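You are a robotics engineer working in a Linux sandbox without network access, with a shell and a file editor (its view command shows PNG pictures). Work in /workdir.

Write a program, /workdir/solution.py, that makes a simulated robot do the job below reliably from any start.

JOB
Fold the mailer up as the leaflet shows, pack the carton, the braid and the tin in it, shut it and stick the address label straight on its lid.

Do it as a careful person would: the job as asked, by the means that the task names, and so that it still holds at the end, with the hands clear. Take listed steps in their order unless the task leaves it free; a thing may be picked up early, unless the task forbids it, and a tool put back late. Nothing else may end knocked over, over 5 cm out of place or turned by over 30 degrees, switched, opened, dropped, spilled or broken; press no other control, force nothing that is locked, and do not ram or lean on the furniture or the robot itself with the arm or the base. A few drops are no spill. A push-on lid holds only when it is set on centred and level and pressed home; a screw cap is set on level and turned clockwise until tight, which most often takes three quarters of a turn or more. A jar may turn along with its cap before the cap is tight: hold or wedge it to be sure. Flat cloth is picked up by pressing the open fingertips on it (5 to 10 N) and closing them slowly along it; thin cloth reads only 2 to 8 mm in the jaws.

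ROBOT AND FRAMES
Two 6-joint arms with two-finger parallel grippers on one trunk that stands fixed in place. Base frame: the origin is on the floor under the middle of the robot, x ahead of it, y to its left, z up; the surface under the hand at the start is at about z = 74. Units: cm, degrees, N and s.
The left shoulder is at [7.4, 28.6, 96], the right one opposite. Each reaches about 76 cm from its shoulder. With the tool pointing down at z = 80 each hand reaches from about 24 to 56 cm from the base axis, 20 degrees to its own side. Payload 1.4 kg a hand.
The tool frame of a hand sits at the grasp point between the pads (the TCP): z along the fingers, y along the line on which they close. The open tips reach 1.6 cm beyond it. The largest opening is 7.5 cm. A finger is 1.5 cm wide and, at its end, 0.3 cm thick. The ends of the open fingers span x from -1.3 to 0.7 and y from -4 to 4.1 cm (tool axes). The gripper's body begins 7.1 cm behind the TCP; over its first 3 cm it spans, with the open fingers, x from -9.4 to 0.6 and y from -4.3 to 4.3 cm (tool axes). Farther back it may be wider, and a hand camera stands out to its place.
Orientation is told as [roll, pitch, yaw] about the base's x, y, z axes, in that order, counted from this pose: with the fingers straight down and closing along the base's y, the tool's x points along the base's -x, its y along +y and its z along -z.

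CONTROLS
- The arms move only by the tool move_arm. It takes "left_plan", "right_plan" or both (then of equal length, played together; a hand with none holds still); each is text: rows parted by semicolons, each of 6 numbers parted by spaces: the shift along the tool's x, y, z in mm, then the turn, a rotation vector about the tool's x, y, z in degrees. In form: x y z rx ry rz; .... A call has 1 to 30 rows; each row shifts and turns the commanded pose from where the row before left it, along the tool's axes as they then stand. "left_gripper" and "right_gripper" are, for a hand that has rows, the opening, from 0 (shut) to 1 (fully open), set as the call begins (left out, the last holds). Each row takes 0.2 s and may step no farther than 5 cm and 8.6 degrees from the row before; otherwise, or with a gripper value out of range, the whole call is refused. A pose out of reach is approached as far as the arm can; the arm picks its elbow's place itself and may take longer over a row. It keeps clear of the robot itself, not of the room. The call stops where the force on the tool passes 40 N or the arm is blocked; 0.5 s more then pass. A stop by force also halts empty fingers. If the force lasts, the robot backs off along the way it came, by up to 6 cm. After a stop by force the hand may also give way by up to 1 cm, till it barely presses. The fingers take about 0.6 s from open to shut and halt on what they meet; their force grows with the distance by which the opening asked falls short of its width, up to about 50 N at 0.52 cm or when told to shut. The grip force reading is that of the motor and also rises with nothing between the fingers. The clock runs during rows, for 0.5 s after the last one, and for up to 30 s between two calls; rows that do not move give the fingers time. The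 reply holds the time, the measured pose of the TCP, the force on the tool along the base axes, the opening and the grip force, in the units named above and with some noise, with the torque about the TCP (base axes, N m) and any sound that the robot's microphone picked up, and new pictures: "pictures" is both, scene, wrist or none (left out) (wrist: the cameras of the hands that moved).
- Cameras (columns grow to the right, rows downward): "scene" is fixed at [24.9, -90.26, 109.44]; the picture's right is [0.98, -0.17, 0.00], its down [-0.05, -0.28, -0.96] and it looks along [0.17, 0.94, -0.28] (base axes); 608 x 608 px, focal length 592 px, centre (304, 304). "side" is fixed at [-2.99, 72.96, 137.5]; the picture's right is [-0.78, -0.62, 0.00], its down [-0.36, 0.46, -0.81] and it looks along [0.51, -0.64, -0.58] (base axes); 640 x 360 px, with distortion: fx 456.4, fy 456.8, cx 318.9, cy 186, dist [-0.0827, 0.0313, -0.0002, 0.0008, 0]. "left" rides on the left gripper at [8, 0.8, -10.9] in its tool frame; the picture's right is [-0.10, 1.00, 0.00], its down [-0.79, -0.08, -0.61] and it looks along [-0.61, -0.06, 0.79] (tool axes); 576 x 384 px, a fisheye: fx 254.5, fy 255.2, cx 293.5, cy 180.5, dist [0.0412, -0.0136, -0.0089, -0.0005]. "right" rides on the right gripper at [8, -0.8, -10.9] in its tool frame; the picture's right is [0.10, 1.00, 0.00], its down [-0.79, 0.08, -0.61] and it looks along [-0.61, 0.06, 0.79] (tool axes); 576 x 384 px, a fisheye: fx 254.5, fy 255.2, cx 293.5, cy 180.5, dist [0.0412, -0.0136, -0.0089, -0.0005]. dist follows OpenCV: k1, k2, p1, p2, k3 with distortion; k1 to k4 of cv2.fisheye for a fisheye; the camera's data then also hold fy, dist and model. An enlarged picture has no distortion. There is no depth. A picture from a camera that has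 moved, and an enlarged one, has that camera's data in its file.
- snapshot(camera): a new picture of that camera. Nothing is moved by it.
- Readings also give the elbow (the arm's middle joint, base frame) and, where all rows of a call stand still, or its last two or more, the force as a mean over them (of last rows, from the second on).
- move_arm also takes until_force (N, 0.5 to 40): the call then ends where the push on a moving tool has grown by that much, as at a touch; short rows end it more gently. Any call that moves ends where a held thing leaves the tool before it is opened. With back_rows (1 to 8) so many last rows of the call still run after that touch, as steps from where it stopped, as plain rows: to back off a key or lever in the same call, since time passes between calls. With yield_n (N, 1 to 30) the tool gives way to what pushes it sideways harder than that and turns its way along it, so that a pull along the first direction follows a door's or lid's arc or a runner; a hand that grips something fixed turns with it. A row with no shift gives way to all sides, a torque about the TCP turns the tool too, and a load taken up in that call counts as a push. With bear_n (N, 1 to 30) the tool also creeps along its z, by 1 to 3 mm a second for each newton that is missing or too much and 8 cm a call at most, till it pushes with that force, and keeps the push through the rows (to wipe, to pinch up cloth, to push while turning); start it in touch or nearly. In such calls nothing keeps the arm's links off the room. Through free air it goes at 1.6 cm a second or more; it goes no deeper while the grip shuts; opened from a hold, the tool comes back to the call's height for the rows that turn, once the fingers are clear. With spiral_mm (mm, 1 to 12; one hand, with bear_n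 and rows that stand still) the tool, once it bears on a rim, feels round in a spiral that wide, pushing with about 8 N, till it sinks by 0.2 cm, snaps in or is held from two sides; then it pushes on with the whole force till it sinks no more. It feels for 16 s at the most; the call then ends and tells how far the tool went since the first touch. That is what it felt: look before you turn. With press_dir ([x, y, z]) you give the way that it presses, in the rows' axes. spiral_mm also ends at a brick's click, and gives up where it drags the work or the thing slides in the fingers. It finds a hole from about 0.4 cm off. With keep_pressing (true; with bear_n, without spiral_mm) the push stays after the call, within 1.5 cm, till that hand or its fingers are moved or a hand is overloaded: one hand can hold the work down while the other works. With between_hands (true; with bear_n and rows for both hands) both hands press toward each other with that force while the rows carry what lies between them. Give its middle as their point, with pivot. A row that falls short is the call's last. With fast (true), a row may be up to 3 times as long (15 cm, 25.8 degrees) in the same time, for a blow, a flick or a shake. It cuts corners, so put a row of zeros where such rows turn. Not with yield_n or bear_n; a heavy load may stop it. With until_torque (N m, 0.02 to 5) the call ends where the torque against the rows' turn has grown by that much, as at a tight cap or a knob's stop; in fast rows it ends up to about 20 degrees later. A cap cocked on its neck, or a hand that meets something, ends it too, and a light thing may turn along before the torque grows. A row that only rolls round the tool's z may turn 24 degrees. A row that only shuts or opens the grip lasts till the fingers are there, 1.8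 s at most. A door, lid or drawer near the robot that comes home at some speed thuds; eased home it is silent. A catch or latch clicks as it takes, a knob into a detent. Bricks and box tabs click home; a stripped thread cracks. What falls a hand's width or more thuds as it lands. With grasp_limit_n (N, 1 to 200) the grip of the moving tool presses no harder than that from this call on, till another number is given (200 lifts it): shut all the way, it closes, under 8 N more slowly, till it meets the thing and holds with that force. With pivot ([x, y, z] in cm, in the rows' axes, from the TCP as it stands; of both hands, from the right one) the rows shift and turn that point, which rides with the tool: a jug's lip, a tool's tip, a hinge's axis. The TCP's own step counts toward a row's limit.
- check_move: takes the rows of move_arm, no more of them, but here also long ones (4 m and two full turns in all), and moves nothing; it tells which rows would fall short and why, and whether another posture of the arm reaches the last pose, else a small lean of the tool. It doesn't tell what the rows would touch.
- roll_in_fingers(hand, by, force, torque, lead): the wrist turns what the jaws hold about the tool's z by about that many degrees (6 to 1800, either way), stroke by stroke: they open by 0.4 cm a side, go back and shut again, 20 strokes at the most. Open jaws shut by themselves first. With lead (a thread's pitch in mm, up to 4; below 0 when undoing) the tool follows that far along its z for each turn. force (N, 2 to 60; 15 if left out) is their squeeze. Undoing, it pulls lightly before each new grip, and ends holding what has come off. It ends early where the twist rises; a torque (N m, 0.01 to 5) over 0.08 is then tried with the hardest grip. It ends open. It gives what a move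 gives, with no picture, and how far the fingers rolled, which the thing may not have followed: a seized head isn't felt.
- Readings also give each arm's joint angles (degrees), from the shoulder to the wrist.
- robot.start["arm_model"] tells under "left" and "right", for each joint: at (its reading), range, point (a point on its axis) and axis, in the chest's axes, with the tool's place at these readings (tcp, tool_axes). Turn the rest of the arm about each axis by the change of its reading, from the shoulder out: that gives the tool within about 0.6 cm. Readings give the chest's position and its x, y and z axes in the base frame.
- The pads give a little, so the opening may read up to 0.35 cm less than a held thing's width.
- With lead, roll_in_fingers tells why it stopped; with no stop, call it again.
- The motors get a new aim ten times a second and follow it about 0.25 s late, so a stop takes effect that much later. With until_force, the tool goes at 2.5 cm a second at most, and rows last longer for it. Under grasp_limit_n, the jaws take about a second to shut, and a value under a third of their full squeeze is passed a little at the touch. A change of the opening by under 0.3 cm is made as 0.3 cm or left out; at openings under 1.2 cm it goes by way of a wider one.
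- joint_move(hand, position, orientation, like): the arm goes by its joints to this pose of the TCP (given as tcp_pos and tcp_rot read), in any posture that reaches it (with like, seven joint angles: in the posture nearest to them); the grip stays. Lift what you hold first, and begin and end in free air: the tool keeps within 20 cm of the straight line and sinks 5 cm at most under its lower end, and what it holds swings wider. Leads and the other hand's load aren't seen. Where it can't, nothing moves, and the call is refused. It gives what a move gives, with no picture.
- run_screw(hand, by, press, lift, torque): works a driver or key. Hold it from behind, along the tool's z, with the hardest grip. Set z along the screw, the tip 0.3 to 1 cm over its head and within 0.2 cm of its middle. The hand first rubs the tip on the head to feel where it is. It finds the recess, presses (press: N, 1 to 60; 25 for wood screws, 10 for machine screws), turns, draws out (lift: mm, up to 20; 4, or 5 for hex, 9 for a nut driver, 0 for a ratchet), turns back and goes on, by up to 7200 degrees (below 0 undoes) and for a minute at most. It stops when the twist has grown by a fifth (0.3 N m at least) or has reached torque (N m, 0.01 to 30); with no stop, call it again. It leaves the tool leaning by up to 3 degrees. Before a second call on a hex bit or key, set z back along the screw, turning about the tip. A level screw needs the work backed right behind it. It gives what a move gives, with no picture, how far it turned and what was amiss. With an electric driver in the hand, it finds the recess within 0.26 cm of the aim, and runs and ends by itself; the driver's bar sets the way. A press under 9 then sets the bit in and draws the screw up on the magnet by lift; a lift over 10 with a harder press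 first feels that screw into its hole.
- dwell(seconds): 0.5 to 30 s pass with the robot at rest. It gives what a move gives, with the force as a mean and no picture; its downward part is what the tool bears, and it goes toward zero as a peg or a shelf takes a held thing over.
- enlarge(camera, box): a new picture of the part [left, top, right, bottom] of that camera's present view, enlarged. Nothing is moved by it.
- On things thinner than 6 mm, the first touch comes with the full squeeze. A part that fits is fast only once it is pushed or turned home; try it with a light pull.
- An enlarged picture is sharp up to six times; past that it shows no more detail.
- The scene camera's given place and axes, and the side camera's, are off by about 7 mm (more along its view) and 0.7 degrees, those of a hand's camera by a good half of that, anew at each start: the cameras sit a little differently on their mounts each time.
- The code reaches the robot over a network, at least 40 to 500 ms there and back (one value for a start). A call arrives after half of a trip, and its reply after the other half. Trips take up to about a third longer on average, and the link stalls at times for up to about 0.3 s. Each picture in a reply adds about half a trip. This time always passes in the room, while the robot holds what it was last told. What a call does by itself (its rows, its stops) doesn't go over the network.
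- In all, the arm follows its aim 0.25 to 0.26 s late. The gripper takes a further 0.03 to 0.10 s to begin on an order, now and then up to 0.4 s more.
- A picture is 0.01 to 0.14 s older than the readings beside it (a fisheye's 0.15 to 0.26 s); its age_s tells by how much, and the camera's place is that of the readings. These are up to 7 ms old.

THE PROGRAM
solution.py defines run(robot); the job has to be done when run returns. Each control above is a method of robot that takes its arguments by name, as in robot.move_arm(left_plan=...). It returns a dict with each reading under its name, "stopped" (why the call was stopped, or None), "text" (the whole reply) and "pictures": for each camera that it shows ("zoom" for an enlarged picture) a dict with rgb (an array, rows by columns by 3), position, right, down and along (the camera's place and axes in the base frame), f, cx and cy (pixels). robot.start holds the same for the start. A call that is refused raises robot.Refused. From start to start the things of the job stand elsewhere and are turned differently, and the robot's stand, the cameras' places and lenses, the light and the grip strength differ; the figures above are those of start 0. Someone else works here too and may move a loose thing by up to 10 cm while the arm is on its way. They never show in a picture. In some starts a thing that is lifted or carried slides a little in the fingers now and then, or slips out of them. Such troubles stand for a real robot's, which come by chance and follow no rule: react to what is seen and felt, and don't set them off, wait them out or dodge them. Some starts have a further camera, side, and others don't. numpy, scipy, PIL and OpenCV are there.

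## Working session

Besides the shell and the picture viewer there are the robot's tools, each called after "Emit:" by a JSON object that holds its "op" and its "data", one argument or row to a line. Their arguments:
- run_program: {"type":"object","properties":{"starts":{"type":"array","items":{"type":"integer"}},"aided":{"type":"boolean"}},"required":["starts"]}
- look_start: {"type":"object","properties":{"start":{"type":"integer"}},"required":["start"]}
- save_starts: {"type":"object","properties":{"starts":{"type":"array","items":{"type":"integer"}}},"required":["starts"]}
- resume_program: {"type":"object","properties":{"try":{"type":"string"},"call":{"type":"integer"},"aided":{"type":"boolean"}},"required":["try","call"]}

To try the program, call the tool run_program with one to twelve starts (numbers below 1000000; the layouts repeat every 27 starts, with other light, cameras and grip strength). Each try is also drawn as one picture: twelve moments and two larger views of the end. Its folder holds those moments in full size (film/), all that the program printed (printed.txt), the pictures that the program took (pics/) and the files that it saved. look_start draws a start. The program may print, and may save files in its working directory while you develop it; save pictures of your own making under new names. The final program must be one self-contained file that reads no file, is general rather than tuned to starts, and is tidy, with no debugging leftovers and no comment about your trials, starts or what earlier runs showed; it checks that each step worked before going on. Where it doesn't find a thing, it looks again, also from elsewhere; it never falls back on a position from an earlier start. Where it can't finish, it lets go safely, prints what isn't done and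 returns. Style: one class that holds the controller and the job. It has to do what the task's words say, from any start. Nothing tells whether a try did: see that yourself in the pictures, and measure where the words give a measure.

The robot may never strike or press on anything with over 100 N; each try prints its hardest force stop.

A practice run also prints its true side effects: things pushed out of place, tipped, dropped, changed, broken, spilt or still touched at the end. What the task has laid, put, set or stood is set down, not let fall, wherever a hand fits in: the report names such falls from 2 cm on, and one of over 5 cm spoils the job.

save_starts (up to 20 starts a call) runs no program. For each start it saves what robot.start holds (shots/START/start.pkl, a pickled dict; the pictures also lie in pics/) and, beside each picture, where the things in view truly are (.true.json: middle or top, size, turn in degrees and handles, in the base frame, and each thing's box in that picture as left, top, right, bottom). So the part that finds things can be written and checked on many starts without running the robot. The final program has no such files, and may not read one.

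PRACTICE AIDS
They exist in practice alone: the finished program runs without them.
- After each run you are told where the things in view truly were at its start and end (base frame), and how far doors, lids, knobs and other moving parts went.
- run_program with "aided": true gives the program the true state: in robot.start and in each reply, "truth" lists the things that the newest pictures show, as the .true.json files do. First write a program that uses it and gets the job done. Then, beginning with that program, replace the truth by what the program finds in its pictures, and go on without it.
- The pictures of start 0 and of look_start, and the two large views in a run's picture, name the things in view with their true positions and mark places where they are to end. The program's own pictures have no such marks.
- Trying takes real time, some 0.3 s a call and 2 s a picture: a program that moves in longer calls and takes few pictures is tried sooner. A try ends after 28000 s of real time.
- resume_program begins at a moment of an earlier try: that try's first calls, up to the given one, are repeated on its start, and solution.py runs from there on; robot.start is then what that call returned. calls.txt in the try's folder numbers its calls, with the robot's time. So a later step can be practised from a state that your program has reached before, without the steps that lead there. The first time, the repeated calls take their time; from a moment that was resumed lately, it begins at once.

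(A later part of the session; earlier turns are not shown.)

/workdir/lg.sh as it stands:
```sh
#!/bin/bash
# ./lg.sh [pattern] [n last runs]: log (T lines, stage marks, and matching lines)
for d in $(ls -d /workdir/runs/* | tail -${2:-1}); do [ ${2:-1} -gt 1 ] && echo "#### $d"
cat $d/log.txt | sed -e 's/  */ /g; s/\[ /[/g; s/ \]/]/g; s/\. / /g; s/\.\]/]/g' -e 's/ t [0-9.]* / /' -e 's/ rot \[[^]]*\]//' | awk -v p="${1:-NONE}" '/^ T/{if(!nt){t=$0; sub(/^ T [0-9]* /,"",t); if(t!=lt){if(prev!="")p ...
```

Emit:
{"op": "resume_program", "data": {
  "try": "054_start2",
  "call": 149,
  "aided": true
}}

```text
start 2: the program ran to its end; ended at 351 s after 18 calls; force stops 0; side effects: parcel left back ear is still touched; parcel right roll is still touched; picture: runs/055_start2/film.png
truly, at the start (base frame, cm): mailer middle [39.3, 2.9, 74.1], turned -25.0 degrees; carton middle [33.9, -24.0, 75.2], turned -113.0 degrees; mailer inside top [39.5, 3.2, 74.3], turned -25.0 degrees; braid middle [41.3, -27.5, 75.2], turned -120.0 degrees; tin middle [48.8, -31.1, 75.2], turned -108.0 degrees; address label middle [38.7, 43.0, 81.5], turned -68.0 degrees; mailer left outer wall middle [27.6, 8.4, 74.1], turned to -0.0 degrees (shut 90.0, open 0.0); mailer left wall top middle [24.0, 10.2, 74.1], turned to 0.0 degrees (shut 90.0, open 0.0); mailer left inner wall middle [20.4, 11.8, 74.1], turned to 0.0 degrees (shut 90.0, open 0.0); mailer left front ear middle [25.4, -0.1, 74.1], turned to -0.0 degrees (shut 90.0, open 0.0); mailer left back ear middle [32.8, 15.5, 74.1], turned to 0.0 degrees (shut 90.0, open 0.0); mailer front wall middle [35.5, -5.0, 74.1], turned to 0.0 degrees (shut 90.0, open 0.0); mailer back wall middle [43.1, 10.8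, 74.1], turned to -0.0 degrees (shut 90.0, open 0.0); mailer left lid wing middle [36.9, 23.2, 74.1], turned to 0.0 degrees (shut 90.0, open 0.0); mailer lid middle [46.8, 18.6, 74.1], turned to -0.0 degrees (shut 90.0, open 0.0); order tray middle [41.3, -27.5, 74.6], turned -116.0 degrees
truly, at the end (base frame, cm): mailer middle [36.7, 10.5, 74.1], turned -88.0 degrees; carton middle [33.9, -24.0, 75.2], turned -113.0 degrees; mailer inside top [37.1, 10.5, 74.3], turned -88.0 degrees; braid middle [41.3, -27.5, 75.2], turned -120.0 degrees; tin middle [48.8, -31.1, 75.2], turned -108.0 degrees; address label middle [38.7, 43.0, 81.5], turned -68.0 degrees; mailer left back ear middle [39.3, 19.6, 77.7], turned to 88.7 degrees (shut 90.0, open 0.0); mailer right wall top middle [37.0, 1.5, 81.6], turned to 70.7 degrees (shut 90.0, open 0.0); mailer left front ear middle [33.3, 18.9, 77.8], turned to 100.2 degrees (shut 90.0, open 0.0); mailer right front ear middle [34.0, 1.4, 77.8], turned to 89.5 degrees (shut 90.0, open 0.0); mailer right inner wall middle [37.0, 1.9, 78.1], turned to 107.3 degrees (shut 90.0, open 0.0); mailer right outer wall middle [37.1, 1.1, 77.8], turned to 89.8 degrees (shut 90.0, open 0.0); mailer left outer wall middle [36.2, 23.5, 74.2], turned to 0.4 degrees (shut 90.0, open 0.0); mailer right back ear middle [40.0, 1.6, 77.7], turned to 89.5 degrees (shut 90.0, open 0.0); mailer right lid wing middle [42.5, -0.2, 86.3], turned to 0.1 degrees (shut 90.0, open 0.0); mailer left lid wing middle [41.7, 21.6, 86.3], turned to 0.1 degrees (shut 90.0, open 0.0)
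truly, parts that move: mailer left outer wall turns from 90 (shut) to 0 (open) degrees: -0 at the start, -0 to 7.4 on the way, 0.4 at the end; mailer left wall top turns from 90 (shut) to 0 (open) degrees: 0 at the start, 0 to 0 on the way, 0 at the end; mailer left inner wall turns from 90 (shut) to 0 (open) degrees: 0 at the start, 0 to 0 on the way, -0 at the end; mailer left front ear turns from 90 (shut) to 0 (open) degrees: -0 at the start, -0 to 100.3 on the way, 100.2 at the end; mailer left back ear turns from 90 (shut) to 0 (open) degrees: 0 at the start, 0 to 89.7 on the way, 88.7 at the end; mailer front wall turns from 90 (shut) to 0 (open) degrees: 0 at the start, 0 to 86.8 on the way, 86.8 at the end; mailer back wall turns from 90 (shut) to 0 (open) degrees: -0 at the start, -0 to 88.6 on the way, 88.6 at the end; mailer left lid wing turns from 90 (shut) to 0 (open) degrees: 0 at the start, 0 to 0.1 on the way, 0.1 at the end
```

```bash
cd /workdir && ./lg.sh | cut -c1-150
```

```text
== job.lock_side('right') from call 149 real 0
150 r aim [8.1 0 1.4] err [-0.59 -0.39 0.13] F [-3 -2 5] g 2.84 
 T 151 fw=86 lbe=89 lfe=100 rbe=89 rfe=90 riw=65 row=89 rwt=98 [[36.7, 10.5, 74.1], -88.0, 0]
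152 r aim [8.8 0 1.4] err [-0.39 -0.28 0.11] F [0 -4 3] g 0.87 
 T 153 fw=86 lbe=89 lfe=100 rbe=90 rfe=90 riw=110 row=90 rwt=71 [[36.8, 10.5, 74.1], -88.0, 0]
155 r aim [8.8 -4.36 9.27] err [0.05 0.1 0.06] F [-1 2 -2] g 2.96 
 T 156 bw=86 lbe=89 lfe=100 rbe=90 rfe=90 riw=109 row=90 rwt=70 [[36.8, 10.5, 74.1], -88.0, 0]
157 l aim [-9 3.13 3.4] err [-0.33 0.14 -0.14] F [-2 1 13] g 0.2 
 T 158 bw=88 lbe=89 lfe=100 rbe=90 rfe=90 riw=109 row=90 rwt=70 [[36.7, 10.5, 74.2], -88.0, 0]
160 r aim [6 -5.15 5.5] err [0.01 -0.12 0.05] F [1 -2 1] g 0.0 
 T 161 bw=89 fw=87 lbe=89 lfe=100 rfe=90 riw=109 row=90 rwt=70 [[36.7, 10.5, 74.2], -88.0, 0]
162 r aim [6 -7.65 11] err [0 0.05 -0.11] F [-1 -1 -2] g 0.0 
 T 163 bw=89 fw=87 lbe=89 lfe=100 rfe=90 riw=109 rwt=70 [[36.7, 10.5, 74.2], -88.0, 0]
165 r aim [8.41 -1 7.61] err [0.2 -0.37 -0.32] F [1 -2 25] g 0.0 
 T 166 lbe=89 lfe=100 rbe=90 rfe=90 riw=107 row=90 rwt=71 [[36.7, 10.5, 74.1], -88.0, 0]
ERR AssertionError() lock_side:993
== end at call 167 real 60
```

```bash
cd /workdir && ls && cat stages.txt && wc -l src/*.py devh.py
```

```text
b.sh
blank0.py
cal7.pkl
core0.py
core1.py
devh.py
dv.py
fing.py
fit0.py
fit1.py
fit2.py
fit3.py
geo.py
head7.py
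lg.sh
lr.sh
mock.py
pics
runs
shots
show.py
solution.py
src
st1.py
st2.py
st3.py
stages.txt
start0
t.py
tools_list.py
v
zs.sh
look_around; square_up; crease_back_ear('right'); crease_back_ear('left'); stand_front_wall; crease_front_ear('left'); crease_front_ear('right'); raise_back_wall; roll_side('right'); lock_side('right')
  374 src/0_head.py
  296 src/1_core.py
  109 src/2_drag.py
  231 src/3_fold.py
    0 src/9_tail.py
   63 devh.py
 1073 total
```

```bash
cd /workdir && cat src/0_head.py
```

```text
"""Folds a roll-end mailer, packs three things in it, shuts it and labels it.

Units are cm, degrees and N. Most poses are given in the mailer's frame: u to the right along
its length, v toward the lid, z up from the table.
"""
import re

import cv2
import numpy as np
from scipy import ndimage
from scipy.optimize import least_squares
from scipy.spatial.transform import Rotation

HANDS = ('left', 'right')
SIDE = {'left': -1, 'right': 1}
OTHER = {'left': 'right', 'right': 'left'}
U, V, Z = np.eye(3)
TABLE = 74.0
CARD = 0.3

# The arms: the joints that move, their stiffness (N m/rad), and what is expected of their
# errors (six joint offsets, the camera mount's shift and turn, the sag of four joints).
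JOINTS = [0, 1, 3, 4, 5, 6]
STIFFNESS = np.array([200, 250, 200, 18, 14, 12.])
USUAL_ERRORS = np.r_[np.zeros(12), .05, .18, .38, .45]
ERROR_SPREAD = np.r_[[1.3] * 6, [.35] * 6, .02, .04, .1, .1]
OPENING = 7.5
TIP = 1.6
# Edges of an open finger as its camera sees them: two ends, the way out, points along it.
FINGER_EDGES = [((-1.01, 3.75, 1), (-3.2, 3.75, -2.2), (0, -1, 0), 10),
                ((.7, 4, 1.2), (.7, 4.375, -.9), (0, 1, 0), 7),
                ((.7, 4.648, -1.8), (.7, 5.77, -4.5), (0, 1, 0), 7),
                ((.7, 3.85, 1.33), (.7, 3.95, 1.33), (0, 0, 1), 3)]

# The mailer's creases and its height when folded.
WALL, EAR, OUTER, LID, WING, TUCK = 5.15, 9.0, 9.33, 12.41, 8.19, 22.33
HEIGHT = 7.46


def cutting_pattern():
    """Each panel's parent, a point on its crease, the crease's axis and its outline when flat."""
    def whole(half):
        return half + [(-u, v) for u, v in half[::-1]]

    ear = [(9, 5.45), (13.4, 5.45), (13.65, 5.7), (13.65, 10.7), (11, 12.15), (9, 12.2)]
    panels = {
        'base': (None, (0, 0), U, whole([(9.33, -5.15), (9.33, 5.15)])),
        'front': ('base', (0, -WALL), -U, whole([(9, -5.15), (9, -12.4), (1.1, -12.4), (.95, -11.85),
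                                                 (.4, -11.42)])),
        'back': ('base', (0, WALL), U, whole([(9, 5.15), (9, 12.41)])),
        'lid': ('back', (0, LID), U, whole([(8.19, 12.41), (8.19, 22.33)])),
        'tuck': ('lid', (0, TUCK), U, whole([(7.7, 22.33), (7.7, 27), (7.45, 28), (6.7, 28.75), (5.7, 29)]))}
    for hand, g in SIDE.items():
        for name, parent, crease, outline in (
                ('front ear', 'front', EAR, [(u, -v) for u, v in ear]),
                ('back ear', 'back', EAR, ear),
                ('outer', 'base', OUTER, [(9.33, -5.3), (16.64, -5.3), (16.64, 5.3), (9.33, 5.3)]),
                ('top', f'{hand} outer', 16.64, [(16.64, -4.9), (17.3, -4.9), (17.3, 4.9), (16.64, 4.9)]),
                ('inner', f'{hand} top', 17.3, [(17.3, -4.9), (24.3, -4.65), (24.3, -.9), (24.6, -.8),
                                                (24.6, .8), (24.3, .9), (24.3, 4.65), (17.3, 4.9)]),
                ('wing', 'lid', WING, [(8.19, 12.6), (9.6, 12.85), (11, 13.5), (12.7, 14.9), (14.45, 16.8),
                                       (14.45, 19.5), (8.19, 21.5)])):
            panels[f'{hand} {name}'] = (parent, (g * crease, 0), -g * V, [(g * u, v) for u, v in outline])
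    return panels


PANELS = cutting_pattern()


# ---------------------------------------------------------------- geometry

def unit(a):
    a = np.asarray(a, float)
    return a / np.linalg.norm(a, axis=-1, keepdims=True)


def spin(vector):
    """The rotation matrix of a rotation vector in degrees."""
    return cv2.Rodrigues(np.radians(np.asarray(vector, float)))[0]


def spin_of(matrix):
    return Rotation.from_matrix(matrix).as_rotvec(degrees=True)


def cos(angle):
    return np.cos(np.radians(angle))


def sin(angle):
    return np.sin(np.radians(angle))


def frame_of(place):
    """Origin and axes of a frame that lies on the table at (x, y, yaw)."""
    return np.array([place[0], place[1], TABLE]), spin(Z * place[2])


def pose(point, axes, part=(0, 0, TIP), push=(0, 0, 0)):
    """The TCP's place, axes and wrench that put a part of the tool at a point, pushing there."""
    arm = axes @ np.asarray(part, float)
    return np.asarray(point, float) - arm, axes, np.r_[push, np.cross(arm, push)]


def across(hand, tilt=0, pitch=0):
    """Tool axes with the jaws closing along u, the wrist leaning to its own side and to the robot."""
    return spin(V * SIDE[hand] * tilt) @ spin(U * pitch) @ np.array([[0, -1, 0], [-1, 0, 0], [0, 0, -1.]])


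def along(hand, tilt=0, pitch=0):
    """The same with the jaws closing along v and the camera on the hand's own side."""
    g = SIDE[hand]
    return spin(U * pitch) @ spin(V * g * tilt) @ np.diag([g, -g, -1.])


def tip_for(pitch):
    """The corner of the shut fingertips that is lowest when the hand is pitched back."""
    return np.array([.7 * np.clip(pitch / 5, 0, 1), 0, TIP])


def arc(crease, out, upright, gap, corner=0):
    """Gives poses in which the outer finger's pad works on a flap, at an angle and a radius from its crease.

    The flap lies along `out`; `upright` are the tool's axes with the jaws closing that way.
    """
    crease, out = np.asarray(crease, float), np.asarray(out, float)

    def at(angle, radius, tilt, inward=0, onward=0, down=0, up=0, gap=gap):
        ray, ahead = out * cos(angle) + Z * sin(angle), Z * cos(angle) - out * sin(angle)
        return pose(crease + radius * ray + up * Z, spin(np.cross(Z, out) * tilt) @ upright,
                    (corner, np.sign(upright[:, 1] @ out) * gap / 2, TIP), onward * ahead - inward * ray - down * Z)
    return at


def lifted(target, shift):
    return target[0] + shift, target[1], np.zeros(6)


def panel_frames(angles):
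    """Rotation and shift of every panel from where it lies flat, given the creases' angles."""
    frames = {None: (np.eye(3), Z * CARD / 2)}
    for name, (parent, crease, axis, _) in PANELS.items():
        fold, crease = spin(axis * angles.get(name, 0)), np.r_[crease, 0]
        turn, shift = frames[parent]
        frames[name] = turn @ fold, shift + turn @ (crease - fold @ crease)
    return frames


def rim(outline, step=.5):
    """Points round an outline, each with a second one ahead of it and a third outside it."""
    corners = np.c_[outline, np.zeros(len(outline))]
    sense = np.sign(np.cross(corners, np.roll(corners, -1, 0))[:, 2].sum())
    points = []
    for a, b in zip(corners, np.roll(corners, -1, 0)):
        count, ahead = max(1, int(np.linalg.norm(b - a) / step)), unit(b - a) * .05
        for p in a + np.outer((np.arange(count) + .5) / count, b - a):
            points.append((p, p + ahead, p + sense * np.cross(ahead, Z)))
    return np.array(points)


RIMS = {name: rim(panel[3]) for name, panel in PANELS.items()}


def mailer_rims(place, angles):
    origin, axes = frame_of(place)
    frames = panel_frames(angles)
    return {name: (points @ frames[name][0].T + frames[name][1]) @ axes.T + origin
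            for name, points in RIMS.items()}


# ---------------------------------------------------------------- pictures

def project(view, points):
    x, y, z = np.moveaxis((points - view['position']) @ view['axes'].T, -1, 0)
    if view.get('model') == 'fisheye':
        radius = np.hypot(x, y) + 1e-9
        angle = np.arctan2(radius, z)
        scale = angle * np.polyval(np.r_[view['dist'][::-1], 1], np.minimum(angle, 1.4) ** 2) / radius
    else:
        scale = 1 / np.maximum(z, 1e-3)
    return np.stack([x * scale * view['f'] + view['cx'], y * scale * view.get('fy', view['f']) + view['cy']], -1)


def sample(image, pixels, outside=np.nan):
    flat = np.clip(pixels, -9, 9999).astype(np.float32).reshape(pixels.shape[0], -1, 2)
    values = cv2.remap(image, flat[..., 0], flat[..., 1], cv2.INTER_LINEAR, borderValue=[outside] * 3)
    return values.reshape(pixels.shape[:-1] + image.shape[2:])


def make_view(picture):
    """A picture with its camera's axes as a matrix, its brightness and its likeness to brown card."""
    rgb = cv2.GaussianBlur(picture['rgb'].astype(np.float32), (0, 0), .7)
    return dict(picture, rgb=rgb, position=np.array(picture['position'], float),
                axes=np.array([picture[k] for k in ('right', 'down', 'along')], float),
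                light=rgb.mean(-1), brown=(rgb[..., 0] - rgb[..., 2]) / (rgb.sum(-1) + 60))


def nudged(view, change):
    """The view with its camera shifted and turned."""
    return dict(view, position=view['position'] + change[:3], axes=view['axes'] @ spin(change[3:6]).T)


def cover(view, rims):
    """The pixels that the panels cover."""
    mask = np.zeros(view['light'].shape, np.uint8)
    for points in rims.values():
        outline = np.round(np.clip(project(view, points[:, 0]), -2000, 2000) * 8).astype(np.int32)
        cv2.fillPoly(mask, [outline], 1, cv2.LINE_8, 3)
    return mask.astype(np.float32)


def edge_pixels(view, points):
    """Where rim points fall in a picture, and the way out of the rim there."""
    pixel, ahead, out = np.moveaxis(project(view, points), 1, 0)
    normal = unit(ahead - pixel + 1e-9)[:, ::-1] * [1, -1]
    return pixel, normal * np.sign(((out - pixel) * normal).sum(1))[:, None]


def against_table(view, rims):
    """Tells for all rim points whether they show against the background rather than against card."""
    pixel, normal = edge_pixels(view, np.concatenate(list(rims.values())))
    beyond = pixel[:, None] + np.array([2.5, 4, 6])[:, None] * normal[:, None]
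    return sample(cover(view, rims), beyond, 1).max(1) < .3


def find_edges(view, field, points, reach, least):
    """Looks across each rim point for the steepest drop of a field, where nothing dark hides it."""
    pixel, normal = edge_pixels(view, points)
    steps = np.arange(-reach - 4, reach + 4.01, .5)
    line = pixel[:, None] + steps[:, None] * normal[:, None]
    values, light = sample(field, line), sample(view['light'], line)
    drop = np.nan_to_num(ndimage.correlate1d(values, np.r_[np.ones(4), 0, -np.ones(4)] / 4, axis=1))
    drop[:, 8:-8] *= light[:, 16:] > .5 * light[:, :-16]
    best = 8 + np.argmax((drop * (1 - .3 * (steps / (reach + 1)) ** 2))[:, 8:-8], 1)
    a, b, c = (drop[np.arange(len(best)), best + k] for k in (-1, 0, 1))
    distance = steps[best] + .5 * np.clip(.5 * (a - c) / (a - 2 * b + c - 1e-9), -1, 1)
    return pixel + distance[:, None] * normal, normal, b > least


def fit_edges(model, fields, spread, reaches, least, wanted=None):
    """Fits the numbers x so that the rims of model(x), a list of (view, rim points), lie on edges.

    Returns x, how well it is known (its information matrix) and which rim points met an edge.
    """
    spread = np.asarray(spread, float)
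    x = np.zeros(len(spread))
    for reach in reaches:
        found = [find_edges(view, field, points, reach, least) for (view, points), field in zip(model(x), fields)]
        pixel, normal, seen = (np.concatenate(part) for part in zip(*found))
        if wanted:
            seen &= wanted(x)

        def misfit(x):
            now = np.concatenate([project(view, points[:, 0]) for view, points in model(x)])
            return ((now - pixel) * normal).sum(1)[seen]

        scatter = max(.5, reach / 5)
        slope = np.array([(misfit(x + e) - misfit(x)) * 1e3 for e in np.eye(len(x)) / 1e3]).T
        for _ in range(4):
            off = misfit(x)
            weighted = slope.T / (scatter ** 2 + off ** 2)
            known = weighted @ slope + np.diag(spread ** -2)
            x = x - np.linalg.solve(known, weighted @ off + x / spread ** 2)
    seen[seen] = np.abs(misfit(x)) < 1.3
    return x, known, seen


def camera_from_blank(view, place, reaches=(30, 30, 20, 12, 8, 4, 3)):
    """Corrects a view's camera so that it shows the flat blank at the given place."""
    rims = mailer_rims(place, {})
    points = np.concatenate(list(rims.values())) + Z * CARD / 2
    change, known, seen = fit_edges(lambda x: [(nudged(view, x), points)], [view['brown']], [1] * 3 + [3.5] * 3,
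                                    reaches, .05, lambda x: against_table(nudged(view, x), rims))
    view = nudged(view, change)
    return view, known, seen.sum(), seen.sum() / max(1, (against_table(view, rims) & clear(view, points)).sum())


def clear(view, points):
    """Which rim points lie in the picture, away from the dark hands and other dark things."""
    light = sample(cv2.erode(view['light'], np.ones((7, 7))), project(view, points[:, :1]), 0)[:, 0]
    return light > .4 * np.percentile(view['light'], 85)


def top_view(view, field, origin, shape, step, height=0):
    """A field as seen from straight above; rows go along the base's x, columns along its y."""
    x, y = np.indices(shape) * step
    return sample(field, project(view, np.stack([x + origin[0], y + origin[1], 0 * x + TABLE + height], -1)))


def blank_seen_at(view):
    """The place (x, y, yaw) at which the flat blank best matches one picture."""
    origin, shape = (-10, -70), (110, 141)
    brown, light = (top_view(view, view[k], origin, shape, 1) for k in ('brown', 'light'))
    bright = light > .4 * np.percentile(view['light'], 85)
    middle = brown[25:75, 35:105][bright[25:75, 35:105]]
    grey, card = np.percentile(middle, [15, 90])
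    evidence = np.where(bright, np.clip((brown - grey) / (card - grey) * 2 - 1, -1, 1), 0).astype(np.float32)
    best = -np.inf, None
    for yaw in range(-180, 180, 3):
        shadow = np.zeros((69, 69), np.uint8)
        for panel in PANELS.values():
            outline = np.array(panel[3]) @ spin(Z * yaw)[:2, :2].T + 34
            cv2.fillPoly(shadow, [np.round(outline[:, ::-1] * 8).astype(np.int32)], 1, cv2.LINE_8, 3)
        template = 2 * shadow.astype(np.float32) - cv2.dilate(shadow, np.ones((7, 7)))
        _, score, _, (column, row) = cv2.minMaxLoc(cv2.matchTemplate(evidence, template, cv2.TM_CCORR))
        if score > best[0]:
            best = score, np.array([origin[0] + row + 34, origin[1] + column + 34, yaw], float)
    return best[1]


def mount_from_fingers(view):
    """How far a hand camera sits from its given place, from the outline of the open fingers."""
    points = []
    for a, b, out, count in FINGER_EDGES:
        for p in np.linspace(a, b, count):
            finger = np.array([p, p + .05 * unit(np.subtract(b, a)), p + .05 * np.array(out)])
            points += [finger, finger * [1, -1, 1]]
    tcp, axes = view['tool']
    view = dict(view, position=axes.T @ (view['position'] - tcp), axes=view['axes'] @ axes)
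    change, known, seen = fit_edges(lambda x: [(nudged(view, x), np.array(points))], [-view['light']], [.35] * 6,
                                    (14, 10, 5, 3, 2.5), 12)
    return change, known, seen.mean()


def own_hand(view):
    """The pixels in which a hand camera sees its own gripper."""
    tcp, axes = view['tool']
    mask = np.zeros(view['light'].shape, np.uint8)
    finger = np.array([(.7, 0, TIP), (-.6, 0, TIP), (.7, .6, 0), (-9.4, 0, -5.2), (-9.4, 1.5, -6.3), (.7, 2.3, -5.3),
                       (.7, 0, -6.3)]) + V * view['gap'] / 2
    palm = np.array([(x, y, z) for x in (.7, -9.4) for y in (-6, 0, 6) for z in (-6.3, -12)])
    for part in (finger, finger * [1, -1, 1], palm):
        cv2.fillConvexPoly(mask, cv2.convexHull(project(view, tcp + part @ axes.T).astype(np.int32)), 1)
    return cv2.dilate(mask, np.ones((13, 13))) > 0


def card_evidence(view):
    """Per pixel +1 for card, -1 for table, and 0 where a hand or something dark is seen."""
    grey, card = view['browns']
    evidence = np.clip((view['brown'] - grey) / (card - grey) * 2 - 1, -1, 1)
    return evidence * ((view['light'] > .3 * np.percentile(view['light'], 85)) & ~own_hand(view))


def likeliest(views, place, angles, name, candidates):
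    """The angle of one crease that best explains where the pictures show card."""
    evidence = [card_evidence(view) for view in views]
    scores = [sum((cover(view, rims) * seen).sum() for view, seen in zip(views, evidence))
              for rims in (mailer_rims(place, {**angles, name: angle}) for angle in candidates)]
    return candidates[int(np.argmax(scores))]


def table_colour(view, place):
    """The colour of the table round the flat blank."""
    blank = cover(view, mailer_rims(place, {}))
    ring = cv2.dilate(blank, np.ones((25, 25))) > cv2.dilate(blank, np.ones((7, 7)))
    return np.median(view['rgb'][ring & (view['light'] > .4 * np.percentile(view['light'], 85))], 0)


def slate_things(views, place):
    """The outlines, on the table, of the slate-blue things: the tray and the label feeder."""
    origin, shape, step = np.array([17, -70]), (120, 280), .5
    blue = dark = plain = 0
    for view in views:
        rgb = np.where(own_hand(view)[..., None], np.nan, cv2.blur(view['rgb'], (3, 3)))
        colour = top_view(view, rgb, origin, shape, step, .5) / table_colour(view, place)
        light = colour.mean(-1)
        bluish = (colour[..., 2] > 1.1 * colour[..., 0]) & (light > .15) & (light < .9)
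        blue, dark, plain = blue + bluish, dark + (light < .3), plain + (~bluish & (light > .45))
    mask = cv2.morphologyEx((blue > plain).astype(np.uint8), cv2.MORPH_OPEN, np.ones((3, 3)))
    mask = cv2.morphologyEx(cv2.dilate(mask, np.ones((17, 17))) & (blue + dark > plain), cv2.MORPH_OPEN, np.ones((3, 3)))
    mask = cv2.morphologyEx(mask, cv2.MORPH_CLOSE, np.ones((5, 5)))
    outlines = cv2.findContours(mask, cv2.RETR_EXTERNAL, cv2.CHAIN_APPROX_SIMPLE)[0]
    hulls = [cv2.convexHull(outline)[:, 0, ::-1] * step + origin for outline in outlines]
    return [hull for hull in hulls if 40 < cv2.contourArea(hull.astype(np.float32)) < 700]
```

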